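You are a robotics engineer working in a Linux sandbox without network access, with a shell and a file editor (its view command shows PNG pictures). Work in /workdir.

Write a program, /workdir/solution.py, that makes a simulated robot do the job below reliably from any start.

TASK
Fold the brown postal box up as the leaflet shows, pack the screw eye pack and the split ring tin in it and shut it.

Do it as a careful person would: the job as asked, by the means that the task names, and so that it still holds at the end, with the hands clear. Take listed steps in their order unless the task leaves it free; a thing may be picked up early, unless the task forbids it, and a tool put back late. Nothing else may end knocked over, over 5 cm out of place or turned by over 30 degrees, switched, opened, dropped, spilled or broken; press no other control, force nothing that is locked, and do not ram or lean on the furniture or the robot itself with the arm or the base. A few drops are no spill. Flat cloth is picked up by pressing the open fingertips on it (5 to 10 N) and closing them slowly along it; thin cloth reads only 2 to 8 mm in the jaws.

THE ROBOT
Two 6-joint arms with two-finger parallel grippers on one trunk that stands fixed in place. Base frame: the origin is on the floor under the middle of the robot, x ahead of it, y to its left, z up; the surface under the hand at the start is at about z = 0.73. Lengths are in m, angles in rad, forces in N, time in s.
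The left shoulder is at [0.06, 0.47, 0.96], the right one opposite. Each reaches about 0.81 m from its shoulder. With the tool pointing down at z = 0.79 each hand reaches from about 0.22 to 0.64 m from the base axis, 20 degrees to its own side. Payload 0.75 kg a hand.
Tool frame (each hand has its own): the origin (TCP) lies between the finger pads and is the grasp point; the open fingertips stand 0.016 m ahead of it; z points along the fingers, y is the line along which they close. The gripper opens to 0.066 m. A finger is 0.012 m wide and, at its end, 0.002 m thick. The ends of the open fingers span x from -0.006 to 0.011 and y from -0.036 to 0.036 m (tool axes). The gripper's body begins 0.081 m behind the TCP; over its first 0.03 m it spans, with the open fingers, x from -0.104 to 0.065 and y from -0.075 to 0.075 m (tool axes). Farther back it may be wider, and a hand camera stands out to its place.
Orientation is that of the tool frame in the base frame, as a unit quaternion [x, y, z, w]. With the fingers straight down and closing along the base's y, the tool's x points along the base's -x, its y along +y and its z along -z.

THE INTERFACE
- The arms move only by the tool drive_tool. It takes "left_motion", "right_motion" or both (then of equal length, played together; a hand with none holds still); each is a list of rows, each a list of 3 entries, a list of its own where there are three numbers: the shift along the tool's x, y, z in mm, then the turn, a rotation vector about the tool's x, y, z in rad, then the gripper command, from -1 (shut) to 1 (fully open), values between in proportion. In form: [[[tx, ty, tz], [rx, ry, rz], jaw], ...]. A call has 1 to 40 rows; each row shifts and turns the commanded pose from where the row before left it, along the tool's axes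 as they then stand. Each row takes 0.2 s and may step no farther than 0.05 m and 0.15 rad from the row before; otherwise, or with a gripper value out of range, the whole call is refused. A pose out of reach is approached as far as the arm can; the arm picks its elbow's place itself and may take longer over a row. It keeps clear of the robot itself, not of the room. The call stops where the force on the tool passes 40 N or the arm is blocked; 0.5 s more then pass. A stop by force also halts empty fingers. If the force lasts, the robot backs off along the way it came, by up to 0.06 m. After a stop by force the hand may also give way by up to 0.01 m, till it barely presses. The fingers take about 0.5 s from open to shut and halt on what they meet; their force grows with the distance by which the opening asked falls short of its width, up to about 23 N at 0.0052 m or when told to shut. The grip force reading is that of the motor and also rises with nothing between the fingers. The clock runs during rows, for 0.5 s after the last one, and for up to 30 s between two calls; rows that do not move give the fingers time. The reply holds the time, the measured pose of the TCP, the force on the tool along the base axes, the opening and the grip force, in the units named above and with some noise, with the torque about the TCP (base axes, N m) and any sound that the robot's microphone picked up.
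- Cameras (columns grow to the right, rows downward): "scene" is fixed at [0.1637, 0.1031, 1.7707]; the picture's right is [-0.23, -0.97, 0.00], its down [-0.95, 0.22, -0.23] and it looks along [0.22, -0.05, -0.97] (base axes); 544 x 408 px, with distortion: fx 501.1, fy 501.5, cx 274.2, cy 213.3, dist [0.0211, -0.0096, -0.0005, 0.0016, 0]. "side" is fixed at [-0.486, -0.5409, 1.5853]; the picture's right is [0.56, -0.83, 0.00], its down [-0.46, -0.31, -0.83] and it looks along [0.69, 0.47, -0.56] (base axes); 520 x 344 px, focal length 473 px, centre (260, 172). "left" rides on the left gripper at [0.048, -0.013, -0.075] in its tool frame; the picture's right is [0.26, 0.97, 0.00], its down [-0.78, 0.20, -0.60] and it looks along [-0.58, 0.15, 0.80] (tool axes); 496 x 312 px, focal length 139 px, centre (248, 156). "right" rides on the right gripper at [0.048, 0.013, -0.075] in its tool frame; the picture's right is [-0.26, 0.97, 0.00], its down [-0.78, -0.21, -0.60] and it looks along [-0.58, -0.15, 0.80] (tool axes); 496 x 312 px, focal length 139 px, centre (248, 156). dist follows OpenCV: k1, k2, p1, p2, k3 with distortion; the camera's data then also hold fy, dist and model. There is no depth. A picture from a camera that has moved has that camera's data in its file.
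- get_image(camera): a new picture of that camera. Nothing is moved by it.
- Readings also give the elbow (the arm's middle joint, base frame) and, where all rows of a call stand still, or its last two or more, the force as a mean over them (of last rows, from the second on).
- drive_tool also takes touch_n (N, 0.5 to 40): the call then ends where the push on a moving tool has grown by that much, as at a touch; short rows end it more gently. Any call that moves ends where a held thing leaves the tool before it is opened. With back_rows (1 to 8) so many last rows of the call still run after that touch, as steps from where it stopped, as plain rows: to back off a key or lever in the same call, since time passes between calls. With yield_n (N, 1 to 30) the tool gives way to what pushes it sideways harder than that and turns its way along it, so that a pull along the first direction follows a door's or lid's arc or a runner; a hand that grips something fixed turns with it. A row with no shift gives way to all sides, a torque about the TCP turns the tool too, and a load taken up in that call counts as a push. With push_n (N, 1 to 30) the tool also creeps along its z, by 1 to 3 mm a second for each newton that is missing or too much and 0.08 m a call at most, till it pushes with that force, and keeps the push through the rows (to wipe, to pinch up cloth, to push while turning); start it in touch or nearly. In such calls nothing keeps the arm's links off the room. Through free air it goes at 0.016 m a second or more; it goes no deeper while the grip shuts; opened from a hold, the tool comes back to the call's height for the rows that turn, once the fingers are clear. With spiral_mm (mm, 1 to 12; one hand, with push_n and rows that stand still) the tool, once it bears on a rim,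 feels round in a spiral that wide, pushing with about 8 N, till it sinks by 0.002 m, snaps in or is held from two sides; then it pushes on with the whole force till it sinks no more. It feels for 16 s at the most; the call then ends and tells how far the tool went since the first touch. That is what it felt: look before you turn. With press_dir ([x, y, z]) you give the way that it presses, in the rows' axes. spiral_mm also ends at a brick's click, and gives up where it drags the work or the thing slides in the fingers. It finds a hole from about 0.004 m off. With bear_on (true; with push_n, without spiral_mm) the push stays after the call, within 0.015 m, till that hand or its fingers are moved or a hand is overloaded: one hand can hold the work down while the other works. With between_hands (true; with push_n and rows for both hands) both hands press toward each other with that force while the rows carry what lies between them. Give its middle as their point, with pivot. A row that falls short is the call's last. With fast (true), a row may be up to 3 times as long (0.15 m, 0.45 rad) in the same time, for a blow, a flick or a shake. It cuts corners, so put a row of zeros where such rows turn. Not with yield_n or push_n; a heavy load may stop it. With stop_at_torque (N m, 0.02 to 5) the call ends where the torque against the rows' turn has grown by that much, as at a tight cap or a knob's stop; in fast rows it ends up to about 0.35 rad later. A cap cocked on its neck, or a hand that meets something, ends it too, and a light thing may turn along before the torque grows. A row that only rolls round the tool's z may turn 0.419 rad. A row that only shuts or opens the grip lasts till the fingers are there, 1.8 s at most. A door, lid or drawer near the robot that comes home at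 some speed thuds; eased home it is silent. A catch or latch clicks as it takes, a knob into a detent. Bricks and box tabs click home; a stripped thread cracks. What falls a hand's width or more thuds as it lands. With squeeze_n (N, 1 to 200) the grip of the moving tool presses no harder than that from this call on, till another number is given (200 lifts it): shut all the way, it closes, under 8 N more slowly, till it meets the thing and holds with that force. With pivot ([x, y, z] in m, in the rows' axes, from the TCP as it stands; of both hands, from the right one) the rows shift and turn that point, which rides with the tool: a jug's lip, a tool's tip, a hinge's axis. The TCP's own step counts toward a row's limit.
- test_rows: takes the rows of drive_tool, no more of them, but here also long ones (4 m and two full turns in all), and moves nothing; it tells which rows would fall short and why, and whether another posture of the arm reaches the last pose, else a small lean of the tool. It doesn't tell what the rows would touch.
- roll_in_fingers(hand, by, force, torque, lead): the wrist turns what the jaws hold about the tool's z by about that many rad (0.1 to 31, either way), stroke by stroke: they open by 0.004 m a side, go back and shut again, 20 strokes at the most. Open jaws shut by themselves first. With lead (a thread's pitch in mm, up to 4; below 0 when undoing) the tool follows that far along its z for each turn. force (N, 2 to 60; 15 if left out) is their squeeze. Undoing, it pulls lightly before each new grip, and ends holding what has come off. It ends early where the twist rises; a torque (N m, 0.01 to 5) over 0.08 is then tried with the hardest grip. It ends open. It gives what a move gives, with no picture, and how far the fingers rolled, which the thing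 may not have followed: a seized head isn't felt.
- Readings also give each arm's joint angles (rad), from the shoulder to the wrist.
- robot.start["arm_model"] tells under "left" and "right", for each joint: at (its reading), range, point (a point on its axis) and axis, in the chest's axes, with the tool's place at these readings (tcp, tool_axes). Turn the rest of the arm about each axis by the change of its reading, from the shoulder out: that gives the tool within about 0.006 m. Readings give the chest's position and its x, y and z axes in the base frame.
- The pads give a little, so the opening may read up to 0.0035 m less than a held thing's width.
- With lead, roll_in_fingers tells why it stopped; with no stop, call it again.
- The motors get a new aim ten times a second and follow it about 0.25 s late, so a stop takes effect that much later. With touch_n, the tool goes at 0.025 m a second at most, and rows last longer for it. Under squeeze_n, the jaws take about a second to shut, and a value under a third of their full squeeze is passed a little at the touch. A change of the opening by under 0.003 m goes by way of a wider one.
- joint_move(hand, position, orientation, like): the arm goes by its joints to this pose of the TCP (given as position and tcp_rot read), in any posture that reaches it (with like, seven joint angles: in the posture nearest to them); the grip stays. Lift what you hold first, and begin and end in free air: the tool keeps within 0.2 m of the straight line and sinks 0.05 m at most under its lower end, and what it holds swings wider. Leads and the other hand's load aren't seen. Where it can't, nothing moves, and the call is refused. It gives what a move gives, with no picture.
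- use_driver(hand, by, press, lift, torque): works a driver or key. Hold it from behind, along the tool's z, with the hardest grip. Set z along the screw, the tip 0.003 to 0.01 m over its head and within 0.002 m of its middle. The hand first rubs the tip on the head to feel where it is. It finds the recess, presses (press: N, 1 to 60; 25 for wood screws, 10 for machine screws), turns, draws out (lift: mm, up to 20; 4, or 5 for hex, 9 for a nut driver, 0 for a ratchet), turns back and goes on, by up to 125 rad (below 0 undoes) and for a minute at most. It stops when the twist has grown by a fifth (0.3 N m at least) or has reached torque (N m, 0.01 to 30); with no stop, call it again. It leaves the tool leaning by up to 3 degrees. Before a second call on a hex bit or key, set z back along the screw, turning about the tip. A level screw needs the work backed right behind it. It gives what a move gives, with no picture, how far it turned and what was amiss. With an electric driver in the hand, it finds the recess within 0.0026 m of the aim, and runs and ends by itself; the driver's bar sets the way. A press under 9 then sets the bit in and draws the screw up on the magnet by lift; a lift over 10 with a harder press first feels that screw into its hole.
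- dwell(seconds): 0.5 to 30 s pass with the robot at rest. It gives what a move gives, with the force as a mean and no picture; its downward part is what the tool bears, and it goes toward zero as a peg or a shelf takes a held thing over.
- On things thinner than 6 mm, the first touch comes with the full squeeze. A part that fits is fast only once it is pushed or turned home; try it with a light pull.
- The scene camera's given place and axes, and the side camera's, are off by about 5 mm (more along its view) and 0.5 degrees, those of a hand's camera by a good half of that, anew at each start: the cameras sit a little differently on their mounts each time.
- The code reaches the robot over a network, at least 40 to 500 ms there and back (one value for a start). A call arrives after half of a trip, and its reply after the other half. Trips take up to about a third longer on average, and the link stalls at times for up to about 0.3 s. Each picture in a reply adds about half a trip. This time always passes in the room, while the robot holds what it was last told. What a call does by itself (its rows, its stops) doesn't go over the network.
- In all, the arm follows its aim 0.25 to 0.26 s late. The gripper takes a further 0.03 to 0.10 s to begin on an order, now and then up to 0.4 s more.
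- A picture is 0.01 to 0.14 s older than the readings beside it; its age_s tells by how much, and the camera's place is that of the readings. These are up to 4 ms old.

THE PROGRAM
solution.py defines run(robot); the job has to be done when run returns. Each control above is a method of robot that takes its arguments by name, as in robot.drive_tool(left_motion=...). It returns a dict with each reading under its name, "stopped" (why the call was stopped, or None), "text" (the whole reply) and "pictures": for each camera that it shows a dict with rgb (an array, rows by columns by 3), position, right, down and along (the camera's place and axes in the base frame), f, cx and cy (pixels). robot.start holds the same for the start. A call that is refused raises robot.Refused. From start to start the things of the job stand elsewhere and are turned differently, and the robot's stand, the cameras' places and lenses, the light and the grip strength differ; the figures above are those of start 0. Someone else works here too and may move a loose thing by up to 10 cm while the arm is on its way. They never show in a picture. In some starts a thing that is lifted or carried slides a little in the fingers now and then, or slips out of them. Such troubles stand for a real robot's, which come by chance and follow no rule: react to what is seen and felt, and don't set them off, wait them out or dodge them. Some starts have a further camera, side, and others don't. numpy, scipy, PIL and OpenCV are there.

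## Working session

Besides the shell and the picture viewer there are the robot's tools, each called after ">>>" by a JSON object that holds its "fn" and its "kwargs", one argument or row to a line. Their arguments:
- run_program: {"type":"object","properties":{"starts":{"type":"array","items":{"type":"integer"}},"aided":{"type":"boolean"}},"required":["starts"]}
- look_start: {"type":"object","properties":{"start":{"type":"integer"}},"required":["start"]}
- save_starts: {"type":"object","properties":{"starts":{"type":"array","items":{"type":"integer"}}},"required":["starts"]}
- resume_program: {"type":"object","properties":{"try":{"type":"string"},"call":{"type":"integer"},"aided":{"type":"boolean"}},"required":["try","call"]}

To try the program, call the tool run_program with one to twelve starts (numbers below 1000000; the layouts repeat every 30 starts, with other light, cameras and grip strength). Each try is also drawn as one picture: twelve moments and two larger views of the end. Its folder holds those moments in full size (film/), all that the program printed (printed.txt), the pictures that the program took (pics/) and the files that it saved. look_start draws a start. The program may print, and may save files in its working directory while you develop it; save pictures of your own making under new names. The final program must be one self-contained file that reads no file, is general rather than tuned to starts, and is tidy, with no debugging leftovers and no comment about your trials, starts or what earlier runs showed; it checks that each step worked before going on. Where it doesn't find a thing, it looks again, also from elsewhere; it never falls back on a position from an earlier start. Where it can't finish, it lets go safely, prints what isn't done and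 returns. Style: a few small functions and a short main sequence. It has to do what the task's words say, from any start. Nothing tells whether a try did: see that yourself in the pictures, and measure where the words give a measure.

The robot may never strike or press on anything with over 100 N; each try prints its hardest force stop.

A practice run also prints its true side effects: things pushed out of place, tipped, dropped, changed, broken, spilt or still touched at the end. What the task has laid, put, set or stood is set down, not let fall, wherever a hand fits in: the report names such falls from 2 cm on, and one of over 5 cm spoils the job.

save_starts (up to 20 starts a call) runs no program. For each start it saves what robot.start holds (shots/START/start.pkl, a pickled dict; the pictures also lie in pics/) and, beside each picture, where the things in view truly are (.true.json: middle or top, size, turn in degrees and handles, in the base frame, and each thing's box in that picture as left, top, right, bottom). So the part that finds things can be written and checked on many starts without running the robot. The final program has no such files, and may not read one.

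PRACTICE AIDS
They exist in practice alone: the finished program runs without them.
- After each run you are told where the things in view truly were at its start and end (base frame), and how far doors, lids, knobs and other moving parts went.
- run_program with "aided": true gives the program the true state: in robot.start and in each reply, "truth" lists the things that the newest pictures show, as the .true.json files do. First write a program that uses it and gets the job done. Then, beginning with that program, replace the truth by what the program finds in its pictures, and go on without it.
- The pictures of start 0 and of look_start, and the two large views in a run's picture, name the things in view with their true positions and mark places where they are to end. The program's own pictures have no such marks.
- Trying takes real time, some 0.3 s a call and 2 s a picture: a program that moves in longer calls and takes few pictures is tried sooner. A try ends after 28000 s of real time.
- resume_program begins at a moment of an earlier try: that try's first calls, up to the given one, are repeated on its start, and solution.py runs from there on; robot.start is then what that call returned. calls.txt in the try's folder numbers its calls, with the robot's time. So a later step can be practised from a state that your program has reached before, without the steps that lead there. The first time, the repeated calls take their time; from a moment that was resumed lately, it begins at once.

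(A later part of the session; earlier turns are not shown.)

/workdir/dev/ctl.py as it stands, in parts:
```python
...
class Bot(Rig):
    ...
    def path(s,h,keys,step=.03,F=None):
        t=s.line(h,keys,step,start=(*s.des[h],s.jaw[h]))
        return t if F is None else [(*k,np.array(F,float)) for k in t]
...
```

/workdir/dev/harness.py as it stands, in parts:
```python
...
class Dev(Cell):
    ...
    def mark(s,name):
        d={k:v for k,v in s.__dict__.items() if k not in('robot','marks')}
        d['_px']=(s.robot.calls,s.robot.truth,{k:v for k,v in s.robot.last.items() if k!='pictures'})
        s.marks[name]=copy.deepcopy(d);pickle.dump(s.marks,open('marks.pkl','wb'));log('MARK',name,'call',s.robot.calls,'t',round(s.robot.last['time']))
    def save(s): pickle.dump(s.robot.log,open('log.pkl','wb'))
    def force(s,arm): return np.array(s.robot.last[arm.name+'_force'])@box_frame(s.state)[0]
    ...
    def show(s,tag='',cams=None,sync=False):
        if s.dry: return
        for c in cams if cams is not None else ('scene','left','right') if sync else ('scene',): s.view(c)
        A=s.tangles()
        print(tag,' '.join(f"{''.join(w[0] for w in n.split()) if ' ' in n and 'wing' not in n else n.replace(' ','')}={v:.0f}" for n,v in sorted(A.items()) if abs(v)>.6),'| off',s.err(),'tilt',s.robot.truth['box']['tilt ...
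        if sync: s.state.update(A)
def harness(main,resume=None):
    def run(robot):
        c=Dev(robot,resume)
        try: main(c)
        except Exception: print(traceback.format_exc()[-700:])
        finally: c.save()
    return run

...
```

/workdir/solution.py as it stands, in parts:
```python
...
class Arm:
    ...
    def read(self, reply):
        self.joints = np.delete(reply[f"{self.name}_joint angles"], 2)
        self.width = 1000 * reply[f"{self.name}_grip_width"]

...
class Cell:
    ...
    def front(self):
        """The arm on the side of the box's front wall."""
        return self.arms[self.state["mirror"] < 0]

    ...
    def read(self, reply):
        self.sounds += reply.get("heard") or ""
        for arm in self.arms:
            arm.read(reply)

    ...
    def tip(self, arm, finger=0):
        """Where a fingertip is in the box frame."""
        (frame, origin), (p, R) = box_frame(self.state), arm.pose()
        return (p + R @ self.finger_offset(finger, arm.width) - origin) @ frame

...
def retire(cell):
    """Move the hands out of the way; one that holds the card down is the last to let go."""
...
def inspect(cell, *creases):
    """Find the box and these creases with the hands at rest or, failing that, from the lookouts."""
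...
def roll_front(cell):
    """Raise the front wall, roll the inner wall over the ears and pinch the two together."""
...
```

```bash
cd /workdir && ls runs/072_start125 runs/072_start125/film; ls runs/072_start125/pics | tr '\n' ' '; cat dev/solution_harness.py; cat dev/harness.py; cat src/h_lid.py
```

```text
runs/072_start125:
calls.txt
film
film.png
pics
printed.txt
solution.py

runs/072_start125/film:
00_0s.png
01_39s.png
02_81s.png
03_114s.png
04_156s.png
05_229s.png
06_283s.png
07_439s.png
08_493s.png
09_547s.png
10_638s.png
11_683s.png
000_left.json 000_left.png 000_right.json 000_right.png 000_scene.json 000_scene.png 000_side.json 000_side.png 003_scene.json 003_scene.png 005_left.json 005_left.png 008_left.json 008_left.png 011_left.json 011_left.png 013_left.json 013_left.png 016_left.json 016_left.png 020_right.json 020_right.png 022_right.json 022_right.png 025_right.json 025_right.png 027_right.json 027_right.png 030_right.json 030_right.png 032_scene.json 032_scene.png 033_left.json 033_left.png 034_right.json 034_right.png 035_scene.json 035_scene.png 036_left.json 036_left.png 037_right.json 037_right.png 039_scene.json 039_scene.png 040_left.json 040_left.png 041_right.json 041_right.png 047_scene.json 047_scene.png 048_left.json 048_left.png 049_right.json 049_right.png 051_scene.json 051_scene.png 052_left.json 052_left.png 053_right.json 053_right.png 055_right.json 055_right.png 068_scene.json 068_scene.png 069_left.json 069_left.png 070_right.json 070_right.png 083_scene.json 083_scene.png 084_left.json 084_left.png 085_right.json 085_right.png 097_scene.json 097_scene.png 098_left.json 098_left.png 115_scene.json 115_scene.png 116_left.json 116_left.png 117_right.json 117_right.png 129_scene.json 129_scene.png 130_left.json 130_left.png 131_right.json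 131_right.png 142_scene.json 142_scene.png 143_left.json 143_left.png 152_scene.json 152_scene.png 153_left.json 153_left.png 169_scene.json 169_scene.png 170_left.json 170_left.png 171_right.json 171_right.png 183_scene.json 183_scene.png 184_left.json 184_left.png 185_right.json 185_right.png 221_scene.json 221_scene.png 222_left.json 222_left.png 223_right.json 223_right.png 261_scene.json 261_scene.png 262_left.json 262_left.png 263_right.json 263_right.png 273_scene.json 273_scene.png 274_left.json 274_left.png 303_scene.json 303_scene.png 304_left.json 304_left.png 305_right.json 305_right.png 331_scene.json 331_scene.png 332_left.json 332_left.png 333_right.json 333_right.png 343_scene.json 343_scene.png 344_left.json 344_left.png 345_right.json 345_right.png 356_scene.json 356_scene.png 357_left.json 357_left.png 358_right.json 358_right.png 368_scene.json 368_scene.png 369_left.json 369_left.png 370_right.json 370_right.png import sys; sys.path.insert(0,'/workdir/dev')
from harness import *
run=harness(job())
import sys,os,pickle,copy,re,traceback; sys.path.insert(0,'/workdir/dev')
import sol
from sol import *
np.set_printoptions(precision=1,suppress=True,linewidth=200)
def short(n):
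    n=n.replace('brown postal box ','').replace('brown postal ','').replace('right ','near ').replace('left ','far ').replace('lid wing','wing').replace('lid flap','flap')
    return n
def log(*a):
    if Dev.dry: print(*a)
    else:
        with open('log.txt','a') as f: print(*a,file=f)
def abbr(n): return ''.join(w[0] for w in n.split()) if ' ' in n and 'wing' not in n else n.replace(' ','')
class Proxy:
    def __init__(s,robot): s._r=robot;s.start=robot.start;s.Refused=robot.Refused;s.calls=0;s.truth={};s.log=[];s.last=None;s.take(robot.start);s.cell=None;s.note=None
    def take(s,r):
        for t in r.get('truth',[]): s.truth[short(t['name'])]=t
        if 'left_force' in r: s.last=r
    def __getattr__(s,name):
        f=getattr(s._r,name)
        def call(**k):
            r=f(**k);s.calls+=1;s.take(r)
            e=dict(kind=name,args=k,r=r,call=s.calls)
            if name=='get_image' and s.cell: e.update(state=copy.deepcopy(s.cell.state),joints={a.name:a.joints for a in s.cell.arms},creases=s.note,pressing=[a.name for a in s.cell.arms if a.aim and a.aim.force.any()]);s.note=None
            s.log.append(e)
            bad=[l for l in r['text'].split('\n') if re.search('reach|ound|heard|short|click|thud',l)]
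            if r.get('stopped') or bad: log('  !',s.calls,r.get('stopped'),bad)
            return r
        return call
class Dev(Cell):
    dry=False
    def __init__(s,robot,resume=None):
        px=Proxy(robot);Cell.__init__(s,px);s.marks={}
        if resume:
            st=pickle.load(open(f'/workdir/runs/{resume[0]}/marks.pkl','rb'))[resume[1]]
            px.calls,tr,px.last=st.pop('_px');px.truth={**tr,**px.truth};s.__dict__.update(st)
        px.cell=s
        if s.dry: robot.attach(s)
    def mark(s,name):
        d={k:v for k,v in s.__dict__.items() if k not in('robot','marks')}
        d['_px']=(s.robot.calls,s.robot.truth,{k:v for k,v in s.robot.last.items() if k!='pictures'})
        s.marks[name]=copy.deepcopy(d);pickle.dump(s.marks,open('marks.pkl','wb'));log('MARK',name,'call',s.robot.calls,'t',round(s.robot.last['time']))
    def save(s): pickle.dump(s.robot.log,open('log.pkl','wb'))
    def force(s,arm): return np.array(s.robot.last[arm.name+'_force'])@box_frame(s.state)[0]
    def tplace(s):
        b=s.robot.truth['box'];return np.r_[np.array(b['centre'][:2])*1000,b['yaw']]
    def tangles(s):
        A={n:t['now'] for n,t in s.robot.truth.items() if 'now' in t}
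        if s.state['mirror']<0: A={n.replace('near','@').replace('far','near').replace('@','far'):v for n,v in A.items()}
        return A
    def err(s):
        d=s.tplace()-s.state['place'];d[2]=(d[2]+180)%360-180;d[:2]=np.r_[d[:2],0]@box_frame(s.state)[0][:,:2];return d
    def look(s,*cr):
        s.robot.note=cr
        try: V=Cell.look(s,*cr)
        except Failed: log('  look FAILED',s.robot.calls);raise
        if not s.dry and 'box' in s.robot.truth:
            A=s.tangles();old=getattr(s,'shown',{});s.shown=A
            log('  look',s.robot.calls,s.state['place'].round(),'off',s.err(),' '.join(f"{abbr(n)}={A.get(n,-99):.0f}"+(f"/{s.state[n]:.0f}" if n in cr else '') for n in PANELS if n in cr or abs(A.get(n,0)-old.get(n,0))>2),*(['TILT',s.robot.truth['box']['tilt']] if s.robot.truth['box']['tilt']>1 else []))
        return V
    def show(s,tag='',cams=None,sync=False):
        if s.dry: return
        for c in cams if cams is not None else ('scene','left','right') if sync else ('scene',): s.view(c)
        A=s.tangles()
        print(tag,' '.join(f"{''.join(w[0] for w in n.split()) if ' ' in n and 'wing' not in n else n.replace(' ','')}={v:.0f}" for n,v in sorted(A.items()) if abs(v)>.6),'| off',s.err(),'tilt',s.robot.truth['box']['tilt'])
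        if sync: s.state.update(A)
def harness(main,resume=None):
    def run(robot):
        c=Dev(robot,resume)
        try: main(c)
        except Exception: print(traceback.format_exc()[-700:])
        finally: c.save()
    return run

_pick,_locate=sol.pick,sol.locate
def titem(c,item):
    t=c.robot.truth.get(item.name);return np.r_[np.array(t['centre'])*1000-[0,0,730],t['yaw'],t['tilt']] if t else None
def locate(c,item):
    p=_locate(c,item);log('  locate',c.robot.calls,item.name,p,titem(c,item));return p
def pick(c,item,place):
    r=_pick(c,item,place);log('  pick',c.robot.calls,'w',round(r[0].width,1),'tip',r[0].pose()[0]+r[0].pose()[1]@TIP-[0,0,730],titem(c,item));return r
sol.locate,sol.pick=locate,pick
def job(first=0,last=99,tries=4):
    def main(c):
        for i,step in enumerate(sol.STEPS):
            if not first<=i<=last: continue
            for t in range(tries):
                log(f'[{i}]',step.name);tr=sol.attempt(c,step)
                if tr is None: break
                log('  TROUBLE',tr)
            else: print('failed at',i,tr);return
            c.mark(i+1)
        if not c.dry and 'box' in c.robot.truth: log('END',' '.join(f'{abbr(n)}={v:.0f}' for n,v in sorted(c.tangles().items())))
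        print('done')
    return main

def gains_of(folder):
    """white balance of an old run, from its start pictures"""
    import json
    from PIL import Image
    G={}
    for cam in('scene','left','right'):
        pic=json.load(open(f'{folder}/pics/000_{cam}.json'));pic['rgb']=np.array(Image.open(f'{folder}/pics/000_{cam}.png').convert('RGB'))
        G[cam]=white_balance(make_view('scene',pic))
    return G
def press_ridge(cell, arm, force, lean=0.0, shift=0):
    """Press on the top of the double front wall."""
    pose, ridge = stance(0, lean, -X, -0.3), np.array([shift, -63.5 + 2 * lean, 64 + 3 * lean])
    cell.move({arm: [cell.key(pose, ridge + 50 * Z), cell.key(pose, ridge + 8 * Z, 20), cell.key(pose, ridge, 3)]
               + [cell.key(pose, ridge, 3, -force * Z)] * 2})


def rising(angle):
    """The direction of the back wall, lid or flap when turned up this far from the table."""
    return polar(angle) @ [Y, Z]


def lid_point(wall, lid, radius):
    return PANELS["back wall"].hinge + 59.5 * rising(wall) + radius * rising(wall + lid)


def lid_key(cell, wall, lid, radius, force, jaw=-1, lean=0.93):
    """The key whose upper finger holds the lid at these angles, this far from its crease."""
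    face = max(wall + lid, 70)
    tip = lid_point(wall, lid, 122.5) - (122.5 - radius) * rising(face) - 3 * rising(face + 90)
    return cell.key(stance(0, -lean, -Y, jaw, 1), np.maximum(tip, [-np.inf, -np.inf, 10]), 30,
                    force * rising(wall + lid + 90))


def cradle_key(cell, lid, force=3, gap=1):
    """One finger on the lid, the other behind the back wall."""
    return lid_key(cell, 90, lid, (47.5 - gap) / polar(lid)[1] - 3 / np.tan(np.radians(lid)), force, 1)


def flap_key(cell, lid, flap, force=3):
    turn = 90 + lid + flap
    tip = lid_point(90, lid, 122.5) + 28 * rising(turn) - 5 * rising(turn + 90)
    return cell.key(stance(0, 1, -X, -0.3), tip, 30, force * rising(turn + 90))


def lift_key(cell, turn):
    """The key that lifts the lid by pushing on the foot of its half-folded flap."""
    tip = lid_point(0.47 * turn, 0.53 * turn, 122.5) + 10 * rising(turn + 64) - 2 * rising(turn + 154)
    return cell.key(stance(0, -0.93, -Y, -1, 1), tip, 30, min(2, turn / 10) * rising(turn + 154))
```

```bash
cd /workdir && python3 - <<'E'
from PIL import Image,ImageDraw
import os
P='runs/072_start125/pics/'
names=['221_scene','222_left','223_right','261_scene','262_left','263_right','273_scene','274_left',None,'303_scene','304_left','305_right']
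M=Image.new('RGB',(544*3,408*4))
for k,n in enumerate(names):
    if n:
        im=Image.open(P+n+'.png').convert('RGB')
        if 'scene' in n:
            im=im.crop((130,60,402,264)).resize((544,408),Image.LANCZOS)
        ImageDraw.Draw(im).text((2,2),n,fill='yellow');M.paste(im,(k%3*544,k//3*408))
M.save('tmp/m.png')
E
```

```text
(no output)
```

View /workdir/tmp/m.png

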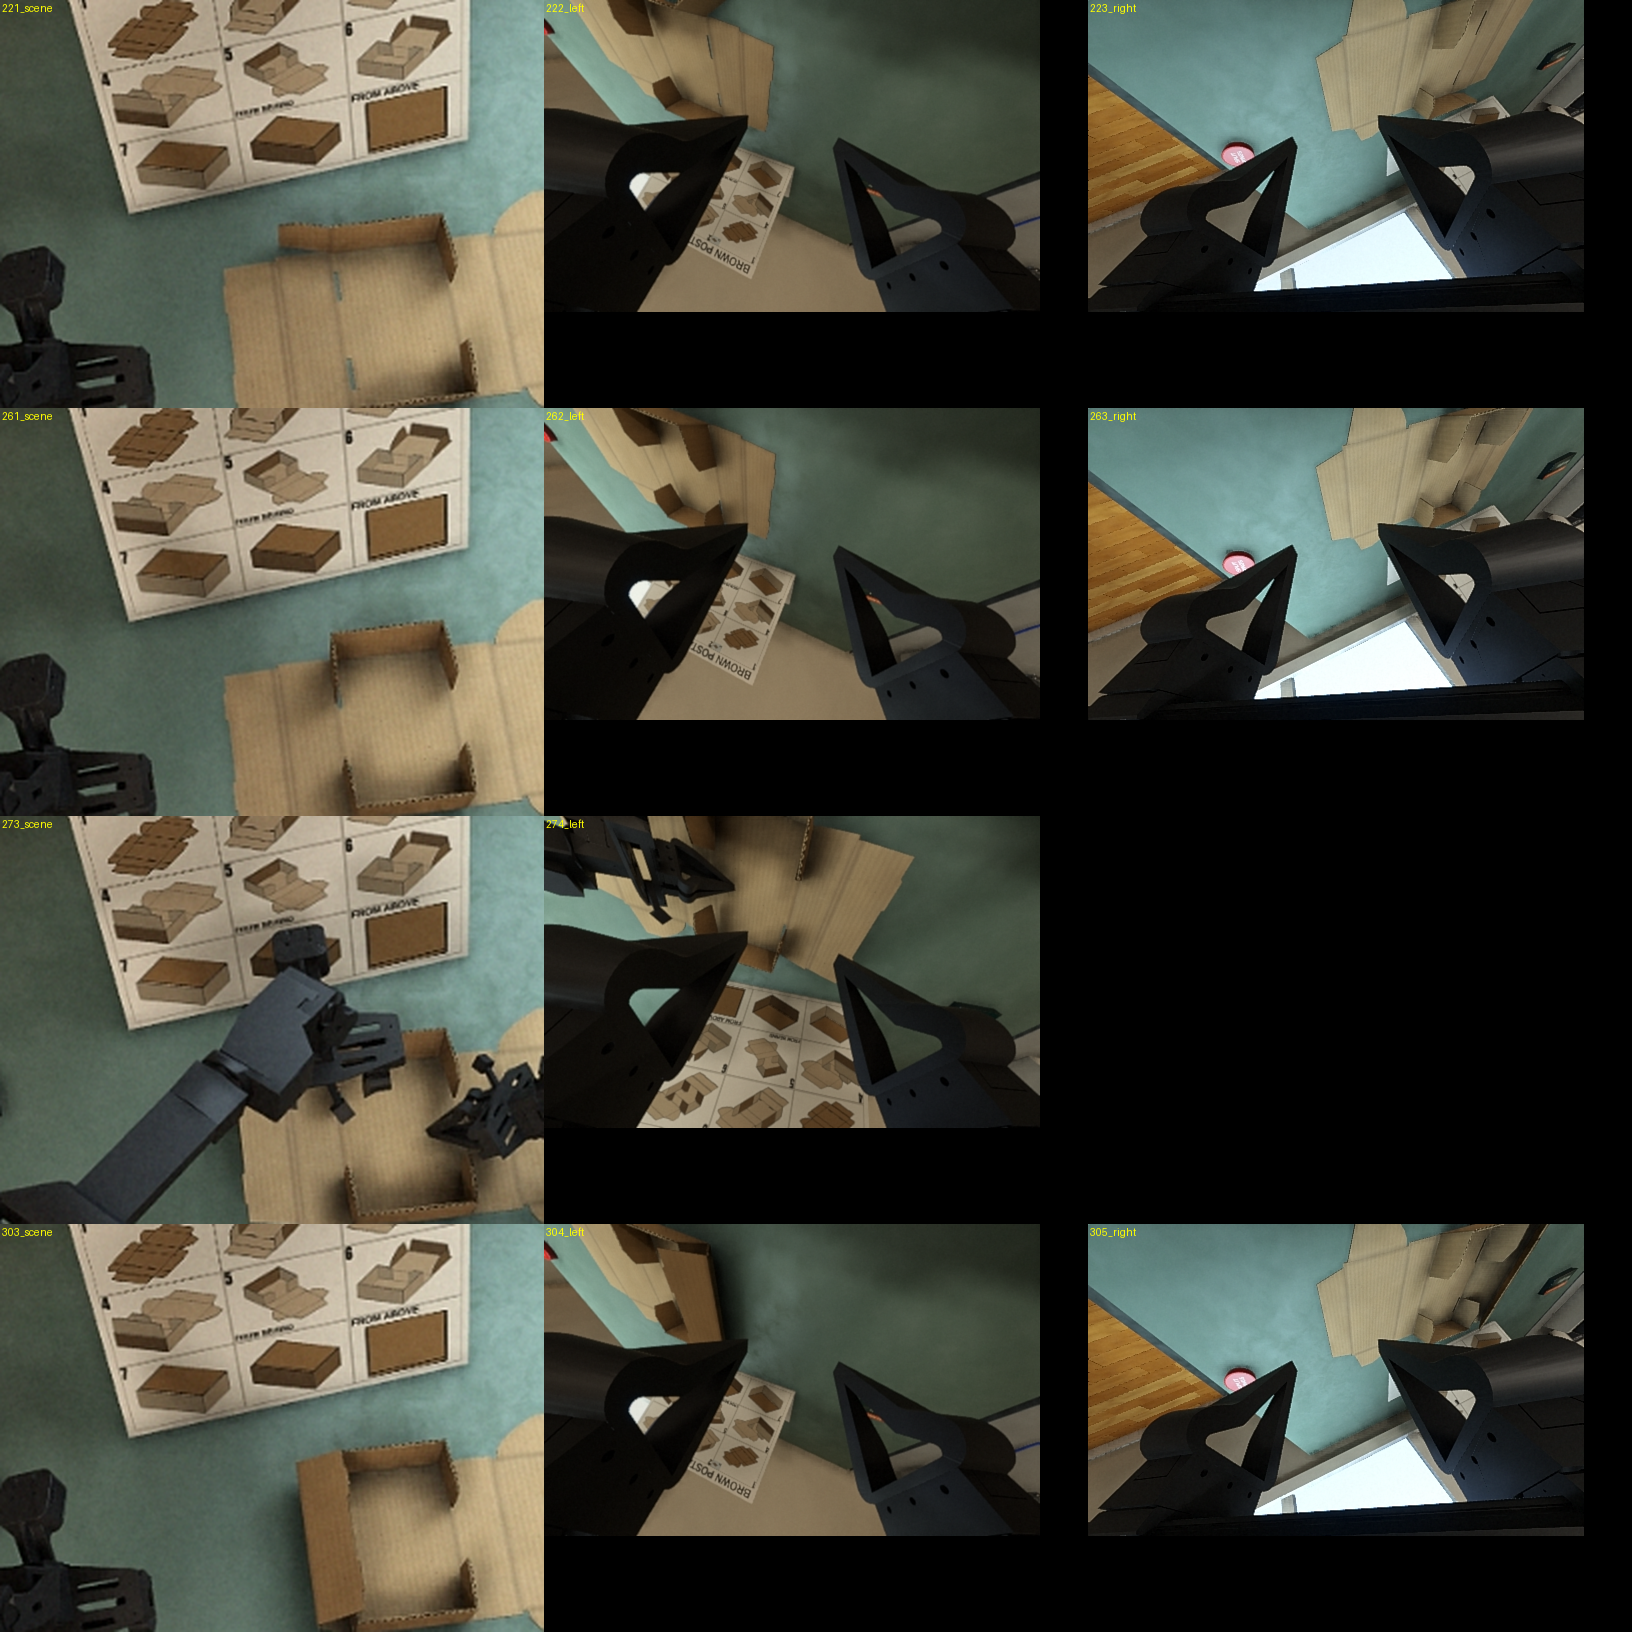

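```bash
cd /workdir && cat dev/rolltest.py | head -40; cat runs/073_start125/log.txt | tail -22; cat > dev/t125.py <<'E'
import sys; sys.path.insert(0,'/workdir/dev')
from harness import *
def main(c):
    c.read(c.robot.start) if 'left_joint angles' in c.robot.start else None
    inspect(c)
    c.show('before',sync=False)
    c.mark('pre')
    mv=c.move
    def move(plans,**o):
        mv(plans,**o)
        if getattr(c,'_tr',0):
            c.show(f'call {c.robot.calls} w={c.front.width:.1f} tip={c.tip(c.front)} F={c.force(c.front)}',cams=('scene',))
    c.move=move;c._tr=1
    roll_front(c)
    c._tr=0
    retire(c);c.show('after',cams=('scene','left','right'));print(c.sounds)
run=harness(main,('073_start125',7))
E
cp dev/t125.py solution.py
```

```text
from harness import *
def A(c,*names):
    a={abbr(n):v for n,v in c.tangles().items()};return ' '.join(f'{n}={a.get(n,-99):.1f}' for n in names)
def tr(c,tag,arm=None,names=('fw','wt','iw')):
    arm=arm or c.front;fr=box_frame(c.state)[0];e=(arm.pose()[0]-arm.aim.p)@fr
    print(tag,'e',e.round().astype(int),f'w{arm.width:.0f}/{33*(arm.aim.jaw+1):.0f}',c.force(arm).round().astype(int),A(c,*names),c.sounds)
def prep(c,lean=0):
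    hold(c, c.back, stance(0, -1.05, level(120)), (0, 35), 24)
    loosen(c, c.front, Flap("front wall", 0, 123, 190, lean, -Y, 18))
    c.mark('flicked')
def approach(c,keys):
    back=-25*keys[0].R[:,2]@box_frame(c.state)[0]
    c.move({c.front:[shifted(c,keys[0],back+70*Z),shifted(c,keys[0],back,20)]})
def whole(c):
    prep(c);F=c.front;e=c.state['front wall']
    keys=roll_keys(c,.85*e,.37*e);approach(c,keys)
    c.move({F:keys+keys[-1:]});tr(c,f'down z{c.tip(F)[2]:.0f}')
    slide_down(c,F);tr(c,f'slid z{c.tip(F)[2]:.0f}');c.mark('slid')
    finish(c)
def finish(c):
    F=c.front
    c.move({F:[pinch_key(c,w,-1) for w in (26,18,10,0,0,0)]},squeeze_n=200)
    tr(c,'pinch');c.mark('pinch')
    c.move({F:[pinch_key(c,0,16)]*3});tr(c,'push')
    c.move({F:[pinch_key(c,0,16)]*4},squeeze_n=12);tr(c,'soft')
    c.move({F:[pinch_key(c,14,8)]*3});tr(c,'14')
    c.move({F:[pinch_key(c,26)]*3});tr(c,'26')
    lift_off(c,F);tr(c,'off');c.mark('off')
    if c.sounds.count('click')<2: press_ridge(c,F,24);tr(c,'ridge')
  look 112 [417.   4. 174.] off [ 1.5  0.8 -0.3] 
  look 122 [427.  -1. 171.] off [ 0.3  1.2 -0.2] ns=1/3
  look 131 [432.  -2. 169.] off [0.6 1.  0.1] ns=24/23
  look 147 [430.  -1. 169.] off [ 1.8  0.7 -0.1] ns=90/90 nfe=-34 nbe=-34
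MARK 5 call 147 t 265
[5] fold in the back ears
  look 160 [396.  19. 176.] off [ 1.9  0.2 -0.4] 
  look 173 [390.  20. 179.] off [1.5 0.8 0.1] 
  look 207 [390.  19. 179.] off [1.8 0.3 0. ] ns=82 nbe=86/87 fs=81 fbe=87/87
MARK 6 call 207 t 386
[6] fold in the front ears
  look 243 [391.  19. 178.] off [ 1.6  0.9 -0.3] ns=92 nfe=87/87 fs=88 ffe=88/87
MARK 7 call 243 t 484
[7] roll the front wall over
  look 253 [390.  17. 178.] off [1.2 0.4 0.1] fw=23/24
  ! 260 None ['heard: click, click']
  look 270 [391.  16. 178.] off [ 1.1  0.2 -0.5] fw=90 wt=80 iw=99 nfe=90
MARK 8 call 270 t 542
[8] lock the front wall's tabs
  look 277 [393.  16. 177.] off [ 1.9  0.6 -0.4] wt=90 iw=89
MARK 9 call 277 t 556
END bw=-0 fbe=86 ffe=90 fs=90 farwing=0 flap=0 fw=90 iw=89 lid=0 nbe=86 nfe=90 ns=90 nearwing=0 wt=90
```

>>> {"fn": "resume_program", "kwargs": {
  "try": "072_start125",
  "call": 230,
  "aided": true
}}

```text
start 125: the program ran to its end; ended at 555 s after 70 calls; force stops 0; side effects: none; picture: runs/074_start125/film.png
truly, at the start (base frame, m): brown postal box middle [0.357, 0.07, 0.731], turned 168.0 degrees; screw eye pack middle [0.509, 0.51, 0.738], turned 95.0 degrees; brown postal box inside top [0.357, 0.068, 0.733], turned 168.0 degrees; split ring tin middle [0.528, -0.2, 0.738], turned -164.0 degrees; brown postal box inner wall middle [0.39, 0.228, 0.731], turned to -0.0 degrees (shut 90.0, open 0.0); brown postal box wall top middle [0.384, 0.196, 0.731], turned to -0.0 degrees (shut 90.0, open 0.0); brown postal box lid middle [0.319, -0.114, 0.731], turned to -0.0 degrees (shut 90.0, open 0.0); brown postal box back wall middle [0.338, -0.025, 0.731], turned to -0.0 degrees (shut 90.0, open 0.0); brown postal box front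 wall middle [0.377, 0.164, 0.731], turned to -0.0 degrees (shut 90.0, open 0.0); brown postal box left lid wing middle [0.43, -0.14, 0.731], turned to 0.0 degrees (shut 90.0, open 0.0); brown postal box left back ear middle [0.462, -0.047, 0.731], turned to 0.0 degrees (shut 90.0, open 0.0); brown postal box lid flap middle [0.301, -0.198, 0.731], turned to -0.0 degrees (shut 90.0, open 0.0); brown postal box right lid wing middle [0.207, -0.094, 0.731], turned to 0.0 degrees (shut 90.0, open 0.0); brown postal box left front ear middle [0.499, 0.134, 0.731], turned to -0.0 degrees (shut 90.0, open 0.0); brown postal box right back ear middle [0.215, 0.005, 0.731], turned to 0.0 degrees (shut 90.0, open 0.0); brown postal box right front ear middle [0.253, 0.186, 0.731], turned to -0.0 degrees (shut 90.0, open 0.0)
truly, at the end (base frame, m): brown postal box middle [0.391, 0.017, 0.731], turned 177.0 degrees; screw eye pack middle [0.509, 0.51, 0.738], turned 95.0 degrees; brown postal box inside top [0.391, 0.015, 0.733], turned 177.0 degrees; split ring tin middle [0.417, -0.481, 0.738], turned 164.0 degrees; brown postal box lid flap middle [0.378, -0.257, 0.732], turned to 0.1 degrees (shut 90.0, open 0.0); brown postal box right lid wing middle [0.268, -0.168, 0.732], turned to 0.2 degrees (shut 90.0, open 0.0); brown postal box lid middle [0.382, -0.17, 0.732], turned to -0.2 degrees (shut 90.0, open 0.0); brown postal box wall top middle [0.396, 0.12, 0.781], turned to 34.8 degrees (shut 90.0, open 0.0); brown postal box inner wall middle [0.394, 0.094, 0.796], turned to 69.6 degrees (shut 90.0, open 0.0); brown postal box right front ear middle [0.326, 0.085, 0.762], turned to 86.5 degrees (shut 90.0, open 0.0); brown postal box front wall middle [0.395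, 0.102, 0.755], turned to 51.7 degrees (shut 90.0, open 0.0); brown postal box left lid wing middle [0.495, -0.179, 0.732], turned to 0.1 degrees (shut 90.0, open 0.0); brown postal box back wall middle [0.386, -0.079, 0.732], turned to 0.1 degrees (shut 90.0, open 0.0); brown postal box right back ear middle [0.32, -0.045, 0.762], turned to 87.1 degrees (shut 90.0, open 0.0); brown postal box left front ear middle [0.462, 0.078, 0.762], turned to 87.9 degrees (shut 90.0, open 0.0); brown postal box right side middle [0.294, 0.021, 0.761], turned to 88.9 degrees (shut 90.0, open 0.0)
truly, parts that move: brown postal box inner wall turns from 90 (shut) to 0 (open) degrees: -0 at the start, -0 to 122.5 on the way, 69.6 at the end; brown postal box wall top turns from 90 (shut) to 0 (open) degrees: -0 at the start, -0.1 to 61.3 on the way, 34.8 at the end; brown postal box lid turns from 90 (shut) to 0 (open) degrees: -0 at the start, -0.3 to -0 on the way, -0.2 at the end; brown postal box back wall turns from 90 (shut) to 0 (open) degrees: -0 at the start, -0 to 0.3 on the way, 0.1 at the end; brown postal box front wall turns from 90 (shut) to 0 (open) degrees: -0 at the start, -0.1 to 90.6 on the way, 51.7 at the end; brown postal box left lid wing turns from 90 (shut) to 0 (open) degrees: 0 at the start, 0 to 0.2 on the way, 0.1 at the end; brown postal box left back ear turns from 90 (shut) to 0 (open) degrees: 0 at the start, -35.9 to 152.4 on the way, 84.4 at the end; brown postal box lid flap turns from 90 (shut) to 0 (open) degrees: -0 at the start, -0 to 0.2 on the way, 0.1 at the end
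 nfe=90 ns=89 wt=45 | off [ 0.8  2.6 -0.6] tilt 0
call 273 w=34.7 tip=[  2.2 -51.1  13.5] F=[-3.8  3.2  0.1] fbe=84 ffe=90 fs=86 fw=89 iw=107 nbe=87 nfe=90 ns=89 wt=44 | off [ 0.8  1.6 -0.6] tilt 0
call 275 w=34.0 tip=[  3.5 -51.9   9.9] F=[ 0.9 -4.9  5.4] fbe=84 ffe=90 fs=86 fw=89 iw=108 nbe=87 nfe=90 ns=89 wt=44 | off [ 0.8  1.6 -0.6] tilt 0
call 277 w=8.2 tip=[  3.  -63.1   9.3] F=[-2.  -1.7 -9.3] fbe=84 ffe=90 fs=87 fw=90 iw=122 nbe=87 nfe=90 ns=89 wt=57 | off [-0.2  1.6 -0.6] tilt 0
call 279 w=8.2 tip=[  2.9 -63.3   8.3] F=[ 4.9 -6.1  3.5] fbe=84 ffe=90 fs=88 fw=90 iw=120 nbe=87 nfe=90 ns=89 wt=60 | off [-0.2  1.6 -0.6] tilt 0
call 281 w=8.2 tip=[  3.3 -63.2   8.1] F=[ 5.6 -8.1  2.7] fbe=84 ffe=90 fs=88 fw=90 iw=119 nbe=87 nfe=90 ns=89 wt=60 | off [-0.2  1.6 -0.6] tilt 0
call 283 w=8.2 tip=[  3.3 -63.2   7. ] F=[ 4.7 -7.1  1.8] fbe=84 ffe=90 fs=88 fw=90 iw=119 nbe=87 nfe=90 ns=89 wt=61 | off [-0.2  1.6 -0.6] tilt 0
call 285 w=8.2 tip=[  3.4 -62.5   7.8] F=[ 6.8 -8.   3. ] fbe=84 ffe=90 fs=88 fw=90 iw=119 nbe=87 nfe=90 ns=89 wt=61 | off [-0.2  1.6 -0.6] tilt 0
call 287 w=8.2 tip=[  3.6 -62.6   7. ] F=[ 5.9 -7.9  2.4] fbe=84 ffe=90 fs=88 fw=90 iw=119 nbe=87 nfe=90 ns=89 wt=61 | off [-0.2  1.6 -0.6] tilt 0
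call 289 w=8.2 tip=[  2.9 -62.6   6.8] F=[ 5.6 -7.3  1.9] fbe=84 ffe=90 fs=88 fw=90 iw=119 nbe=87 nfe=90 ns=89 wt=61 | off [-0.2  1.6 -0.6] tilt 0
call 291 w=8.2 tip=[  3.8 -62.9   6.5] F=[ 5.7 -8.   3. ] fbe=84 ffe=90 fs=88 fw=90 iw=118 nbe=87 nfe=90 ns=89 wt=61 | off [-0.2  1.6 -0.6] tilt 0
call 293 w=8.2 tip=[  3.6 -62.6   7. ] F=[ 5.2 -8.2  1.1] fbe=84 ffe=90 fs=88 fw=90 iw=118 nbe=87 nfe=90 ns=89 wt=61 | off [-0.2  1.6 -0.6] tilt 0
call 295 w=8.2 tip=[  3.3 -63.2   6.5] F=[ 5.4 -7.5  1.7] fbe=84 ffe=90 fs=88 fw=90 iw=118 nbe=87 nfe=90 ns=89 wt=61 | off [-0.2  1.6 -0.6] tilt 0
call 297 w=8.2 tip=[  4.  -63.    6.3] F=[ 7.  -7.7  2.6] fbe=84 ffe=90 fs=88 fw=90 iw=118 nbe=87 nfe=90 ns=89 wt=61 | off [-0.2  1.6 -0.6] tilt 0
call 299 w=8.2 tip=[  3.3 -63.2   6.5] F=[ 5.6 -7.8  2.5] fbe=84 ffe=90 fs=88 fw=90 iw=118 nbe=87 nfe=90 ns=89 wt=61 | off [-0.2  1.6 -0.6] tilt 0
call 301 w=8.2 tip=[  4.  -62.4   6. ] F=[ 4.9 -7.9  1.9] fbe=84 ffe=90 fs=88 fw=90 iw=118 nbe=87 nfe=90 ns=89 wt=61 | off [-0.2  1.6 -0.6] tilt 0
call 303 w=22.4 tip=[  4.2 -56.2  14.7] F=[-3.   3.6  0.1] fbe=84 ffe=90 fs=88 fw=89 iw=112 nbe=87 nfe=90 ns=89 wt=52 | off [-0.2  1.6 -0.6] tilt 0
after fbe=84 ffe=88 fs=88 fw=52 iw=70 nbe=87 nfe=86 ns=89 wt=35 | off [-0.2  1.6 -0.6] tilt 0
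```

```bash
cd /workdir && cp dev/sol_072.py solution.py; head -24 runs/074_start125/printed.txt | cut -c1-220; cat runs/074_start125/log.txt; for r in runs/071_start*; do grep -A0 -E "look.*(fs=.*ffe|ffe=.*)" $r/log.txt | cut -c1-140 | sed "s|^|$(basename $r) |"; done
```

```text
before fbe=87 ffe=88 fs=88 nbe=87 nfe=86 ns=91 | off [ 2.2  0.2 -0. ] tilt 0
call 248 w=66.0 tip=[  88.  -293.1  183.8] F=[-1.5  2.1  0.9] fbe=85 ffe=88 fs=81 nbe=87 nfe=86 ns=91 | off [ 2.2  0.2 -0. ] tilt 0
call 250 w=66.0 tip=[   5.8 -166.     4.5] F=[ 5.3 -4.1  3.6] fbe=85 ffe=88 fs=81 nbe=87 nfe=86 ns=91 | off [ 2.2  0.2 -0. ] tilt 0
call 252 w=66.0 tip=[   2.6 -156.4    3.9] F=[  5.6 -11.8   6.5] fbe=85 ffe=88 fs=81 nbe=87 nfe=86 ns=91 | off [ 2.2  0.2 -0. ] tilt 0
call 254 w=66.0 tip=[   1.  -155.5   13.8] F=[-3.  -7.6 -5.7] fbe=85 ffe=88 fs=81 fw=3 iw=1 nbe=87 nfe=86 ns=91 wt=2 | off [ 1.2  1.2 -0. ] tilt 0
call 256 w=66.0 tip=[   1.  -164.1    6.7] F=[-1.1  1.7  3.4] fbe=85 ffe=88 fs=81 fw=1 iw=1 nbe=87 nfe=86 ns=91 wt=1 | off [ 1.2  1.2 -0. ] tilt 0
call 258 w=66.0 tip=[   4.6 -155.3    4.2] F=[  4.9 -13.1  11. ] fbe=85 ffe=88 fs=81 fw=1 iw=1 nbe=87 nfe=86 ns=91 wt=1 | off [ 1.2  1.2 -0. ] tilt 0
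call 260 w=66.0 tip=[   4.  -154.7   13.2] F=[-2.  -7.8 -5.7] fbe=85 ffe=88 fs=81 fw=3 iw=2 nbe=87 nfe=86 ns=91 wt=3 | off [ 1.2  1.2 -0. ] tilt 0
call 262 w=66.0 tip=[  1.8 -85.  160.4] F=[-0.2 -1.8 -5.4] fbe=85 ffe=88 fs=81 fw=24 nbe=87 nfe=86 ns=90 | off [ 1.2  1.2 -0. ] tilt 0
call 266 w=12.2 tip=[   0.2 -199.8   38.4] F=[6.1 0.2 4.4] fbe=85 ffe=88 fs=81 fw=24 nbe=87 nfe=86 ns=90 | off [ 0.9 -0.4  0.4] tilt 0
call 268 w=35.0 tip=[ -0.3 -49.2  31.2] F=[ 3.2 -7.8 21. ] fbe=84 ffe=92 fs=84 fw=91 iw=102 nbe=87 nfe=95 ns=89 wt=37 | off [ 0.8  2.6 -0.6] tilt 0
call 270 w=29.9 tip=[  0.5 -52.1  17.6] F=[ 2.2 -6.3 11.5] fbe=84 ffe=90 fs=86 fw=89 iw=110 nbe=87 nfe=90 ns=89 wt=45 | off [ 0.8  2.6 -0.6] tilt 0
call 273 w=34.7 tip=[  2.2 -51.1  13.5] F=[-3.8  3.2  0.1] fbe=84 ffe=90 fs=86 fw=89 iw=107 nbe=87 nfe=90 ns=89 wt=44 | off [ 0.8  1.6 -0.6] tilt 0
call 275 w=34.0 tip=[  3.5 -51.9   9.9] F=[ 0.9 -4.9  5.4] fbe=84 ffe=90 fs=86 fw=89 iw=108 nbe=87 nfe=90 ns=89 wt=44 | off [ 0.8  1.6 -0.6] tilt 0
call 277 w=8.2 tip=[  3.  -63.1   9.3] F=[-2.  -1.7 -9.3] fbe=84 ffe=90 fs=87 fw=90 iw=122 nbe=87 nfe=90 ns=89 wt=57 | off [-0.2  1.6 -0.6] tilt 0
call 279 w=8.2 tip=[  2.9 -63.3   8.3] F=[ 4.9 -6.1  3.5] fbe=84 ffe=90 fs=88 fw=90 iw=120 nbe=87 nfe=90 ns=89 wt=60 | off [-0.2  1.6 -0.6] tilt 0
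call 281 w=8.2 tip=[  3.3 -63.2   8.1] F=[ 5.6 -8.1  2.7] fbe=84 ffe=90 fs=88 fw=90 iw=119 nbe=87 nfe=90 ns=89 wt=60 | off [-0.2  1.6 -0.6] tilt 0
call 283 w=8.2 tip=[  3.3 -63.2   7. ] F=[ 4.7 -7.1  1.8] fbe=84 ffe=90 fs=88 fw=90 iw=119 nbe=87 nfe=90 ns=89 wt=61 | off [-0.2  1.6 -0.6] tilt 0
call 285 w=8.2 tip=[  3.4 -62.5   7.8] F=[ 6.8 -8.   3. ] fbe=84 ffe=90 fs=88 fw=90 iw=119 nbe=87 nfe=90 ns=89 wt=61 | off [-0.2  1.6 -0.6] tilt 0
call 287 w=8.2 tip=[  3.6 -62.6   7. ] F=[ 5.9 -7.9  2.4] fbe=84 ffe=90 fs=88 fw=90 iw=119 nbe=87 nfe=90 ns=89 wt=61 | off [-0.2  1.6 -0.6] tilt 0
call 289 w=8.2 tip=[  2.9 -62.6   6.8] F=[ 5.6 -7.3  1.9] fbe=84 ffe=90 fs=88 fw=90 iw=119 nbe=87 nfe=90 ns=89 wt=61 | off [-0.2  1.6 -0.6] tilt 0
call 291 w=8.2 tip=[  3.8 -62.9   6.5] F=[ 5.7 -8.   3. ] fbe=84 ffe=90 fs=88 fw=90 iw=118 nbe=87 nfe=90 ns=89 wt=61 | off [-0.2  1.6 -0.6] tilt 0
call 293 w=8.2 tip=[  3.6 -62.6   7. ] F=[ 5.2 -8.2  1.1] fbe=84 ffe=90 fs=88 fw=90 iw=118 nbe=87 nfe=90 ns=89 wt=61 | off [-0.2  1.6 -0.6] tilt 0
call 295 w=8.2 tip=[  3.3 -63.2   6.5] F=[ 5.4 -7.5  1.7] fbe=84 ffe=90 fs=88 fw=90 iw=118 nbe=87 nfe=90 ns=89 wt=61 | off [-0.2  1.6 -0.6] tilt 0
  look 246 [391.  20. 178.] off [ 2.2  0.2 -0. ] 
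MARK pre call 247 t 484
  look 265 [391.  19. 178.] off [ 0.9 -0.4  0.4] fw=24/24 fs=81 fbe=85
  ! 272 stopped in row 2 (left hand): the held thing left the tool; the commanded pose is now the measured one []
071_start101   look 106 [373.  55. 181.] off [-7.5 -0.7 -0.6] fs=87/90 ffe=-14 fbe=-14
071_start101 --
071_start101   look 250 [388.  19. 179.] off [-7.3 -0.8 -0.6] ns=91 nfe=87/87 fs=88 ffe=87/87
071_start101 --
071_start101   look 276 [389.  16. 178.] off [-8.3 -0.8 -0.7] fw=90 wt=81 iw=98 nfe=90 ffe=90
071_start104   look 99 [372. -56. 355.] off [ 5.6 -0.1  0.1] fs=86/90 ffe=-12 fbe=-12
071_start104 --
071_start104   look 221 [390. -17. 361.] off [ 4.7  0.8 -0.1] ns=92 nfe=86/87 fs=87 ffe=87/87
071_start104 --
071_start104   look 246 [391. -12. 362.] off [5.5 0.5 0.3] fw=90 wt=81 iw=98 nfe=90 ffe=90
071_start107   look 114 [368.  54. 181.] off [ 7.8 -5.7  1.6] fs=91/90 ffe=-34 fbe=-34
071_start107 --
071_start107   look 258 [387.  20. 178.] off [ 7.1 -5.   0.9] ns=92 nfe=86/87 fs=92 ffe=86/87
071_start107 --
071_start107   look 284 [389.  15. 177.] off [ 6.9 -4.2  1.3] fw=90 wt=81 iw=99 nfe=90 ffe=90
071_start108   look 136 [377.  52. 179.] off [ 1.1  3.9 -1.4] fs=91/90 ffe=-35 fbe=-35
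071_start108 --
071_start108   look 233 [394.  18. 179.] off [ 1.   4.3 -0.7] nfe=-30/87 ffe=-35/87
071_start108 --
071_start108   look 282 [383.  21. 179.] off [ 1.1  4.4 -0.5] ns=92 nfe=87/87 fs=92 ffe=87/87
071_start108 --
071_start108   look 308 [384.  18. 179.] off [ 1.3  4.1 -0.7] fw=90 wt=80 iw=99 nfe=90 ffe=90
071_start110   look 106 [365.  52. 184.] off [1.5 0.6 0.7] fs=88/90 ffe=-20 fbe=-20
071_start110 --
071_start110   look 228 [391.  18. 179.] off [0.3 0.4 0.5] ns=91 nfe=87/87 fs=89 ffe=87/87
071_start110 --
071_start110   look 254 [393.  16. 179.] off [0.6 1.5 0.2] fw=90 wt=81 iw=98 nfe=90 ffe=90
071_start112   look 133 [372.  53. 182.] off [ 2.8 -0.9 -0. ] fs=87/90 ffe=-16 fbe=-16
071_start112 --
071_start112   look 264 [393.  17. 178.] off [ 2.1  0.1 -0.1] ns=92 nfe=86/87 fs=88 ffe=87/87
071_start112 --
071_start112   look 289 [395.  12. 177.] off [3.4 0.3 0.1] fw=90 wt=81 iw=98 nfe=90 ffe=90
071_start113   look 99 [378.  47. 180.] off [-3.7 -1.1 -0.1] fs=87/90 ffe=-13 fbe=-13
071_start113 --
071_start113   look 221 [389.  20. 179.] off [-3.5 -1.8 -0.1] ns=92 nfe=88/87 fs=88 ffe=86/87
071_start113 --
071_start113   look 248 [390.  18. 178.] off [-4.6 -0.9 -0.1] fw=90 wt=80 iw=99 ffe=90
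071_start114   look 112 [373.  53. 183.] off [ 5.9  2.9 -1. ] fs=87/90 ffe=-14 fbe=-14
071_start114 --
071_start114   look 234 [390.  17. 180.] off [ 5.2  3.4 -0.2] ns=92 nfe=88/87 fs=88 ffe=87/87
071_start114 --
071_start114   look 262 [392.  14. 179.] off [ 5.4  4.1 -0.1] fw=90 wt=80 iw=99 nfe=90 ffe=90
071_start116   look 99 [372.  56. 181.] off [-5.3 -2.3  0. ] fs=90/90 ffe=-35 fbe=-35
071_start116 --
071_start116   look 135 [427.   1. 172.] off [-4.4 -1.7  0.6] ns=22/22 ffe=-24
071_start116 --
071_start116   look 148 [417.  -2. 174.] off [-5.4 -3.1  0.1] ffe=-26
071_start116 --
071_start116   look 248 [388.  21. 179.] off [-5.2 -2.9  0.5] ns=92 nfe=87/87 fs=92 ffe=86/87
071_start116 --
071_start116   look 275 [389.  18. 178.] off [-5.3 -2.2  0.5] fw=90 wt=80 iw=99 nfe=90 ffe=90
071_start93   look 99 [375.  53. 178.] off [-1.3 -0.7 -0.2] fs=92/90 ffe=-36 fbe=-36
071_start93 --
071_start93   look 243 [389.  20. 178.] off [-1.6 -0.7 -0. ] ns=92 nfe=86/87 fs=92 ffe=88/87
071_start95   look 158 [378.  50. 180.] off [ 2.2  0.7 -0.3] fs=87/90 ffe=-12 fbe=-12
071_start95 --
071_start95   look 302 [388.  19. 178.] off [ 2.2  0.4 -0.5] ns=92 nfe=87/87 fs=88 ffe=87/87
071_start95 --
071_start95   look 327 [390.  12. 177.] off [2.3 0.  0.2] fw=90 wt=81 iw=98 nfe=90 ffe=90
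071_start98   look 99 [369.  53. 182.] off [ 0.2 -2.5 -0.4] fs=87/90 ffe=-15 fbe=-15
071_start98 --
071_start98   look 234 [387.  20. 180.] off [ 0.4 -1.8 -0.6] ns=92 nfe=87/87 fs=88 ffe=86/87
071_start98 --
071_start98   look 260 [388.  16. 179.] off [ 0.3 -1.4  0.3] fw=90 wt=80 iw=99 nfe=90 fs=90 ffe=90
```

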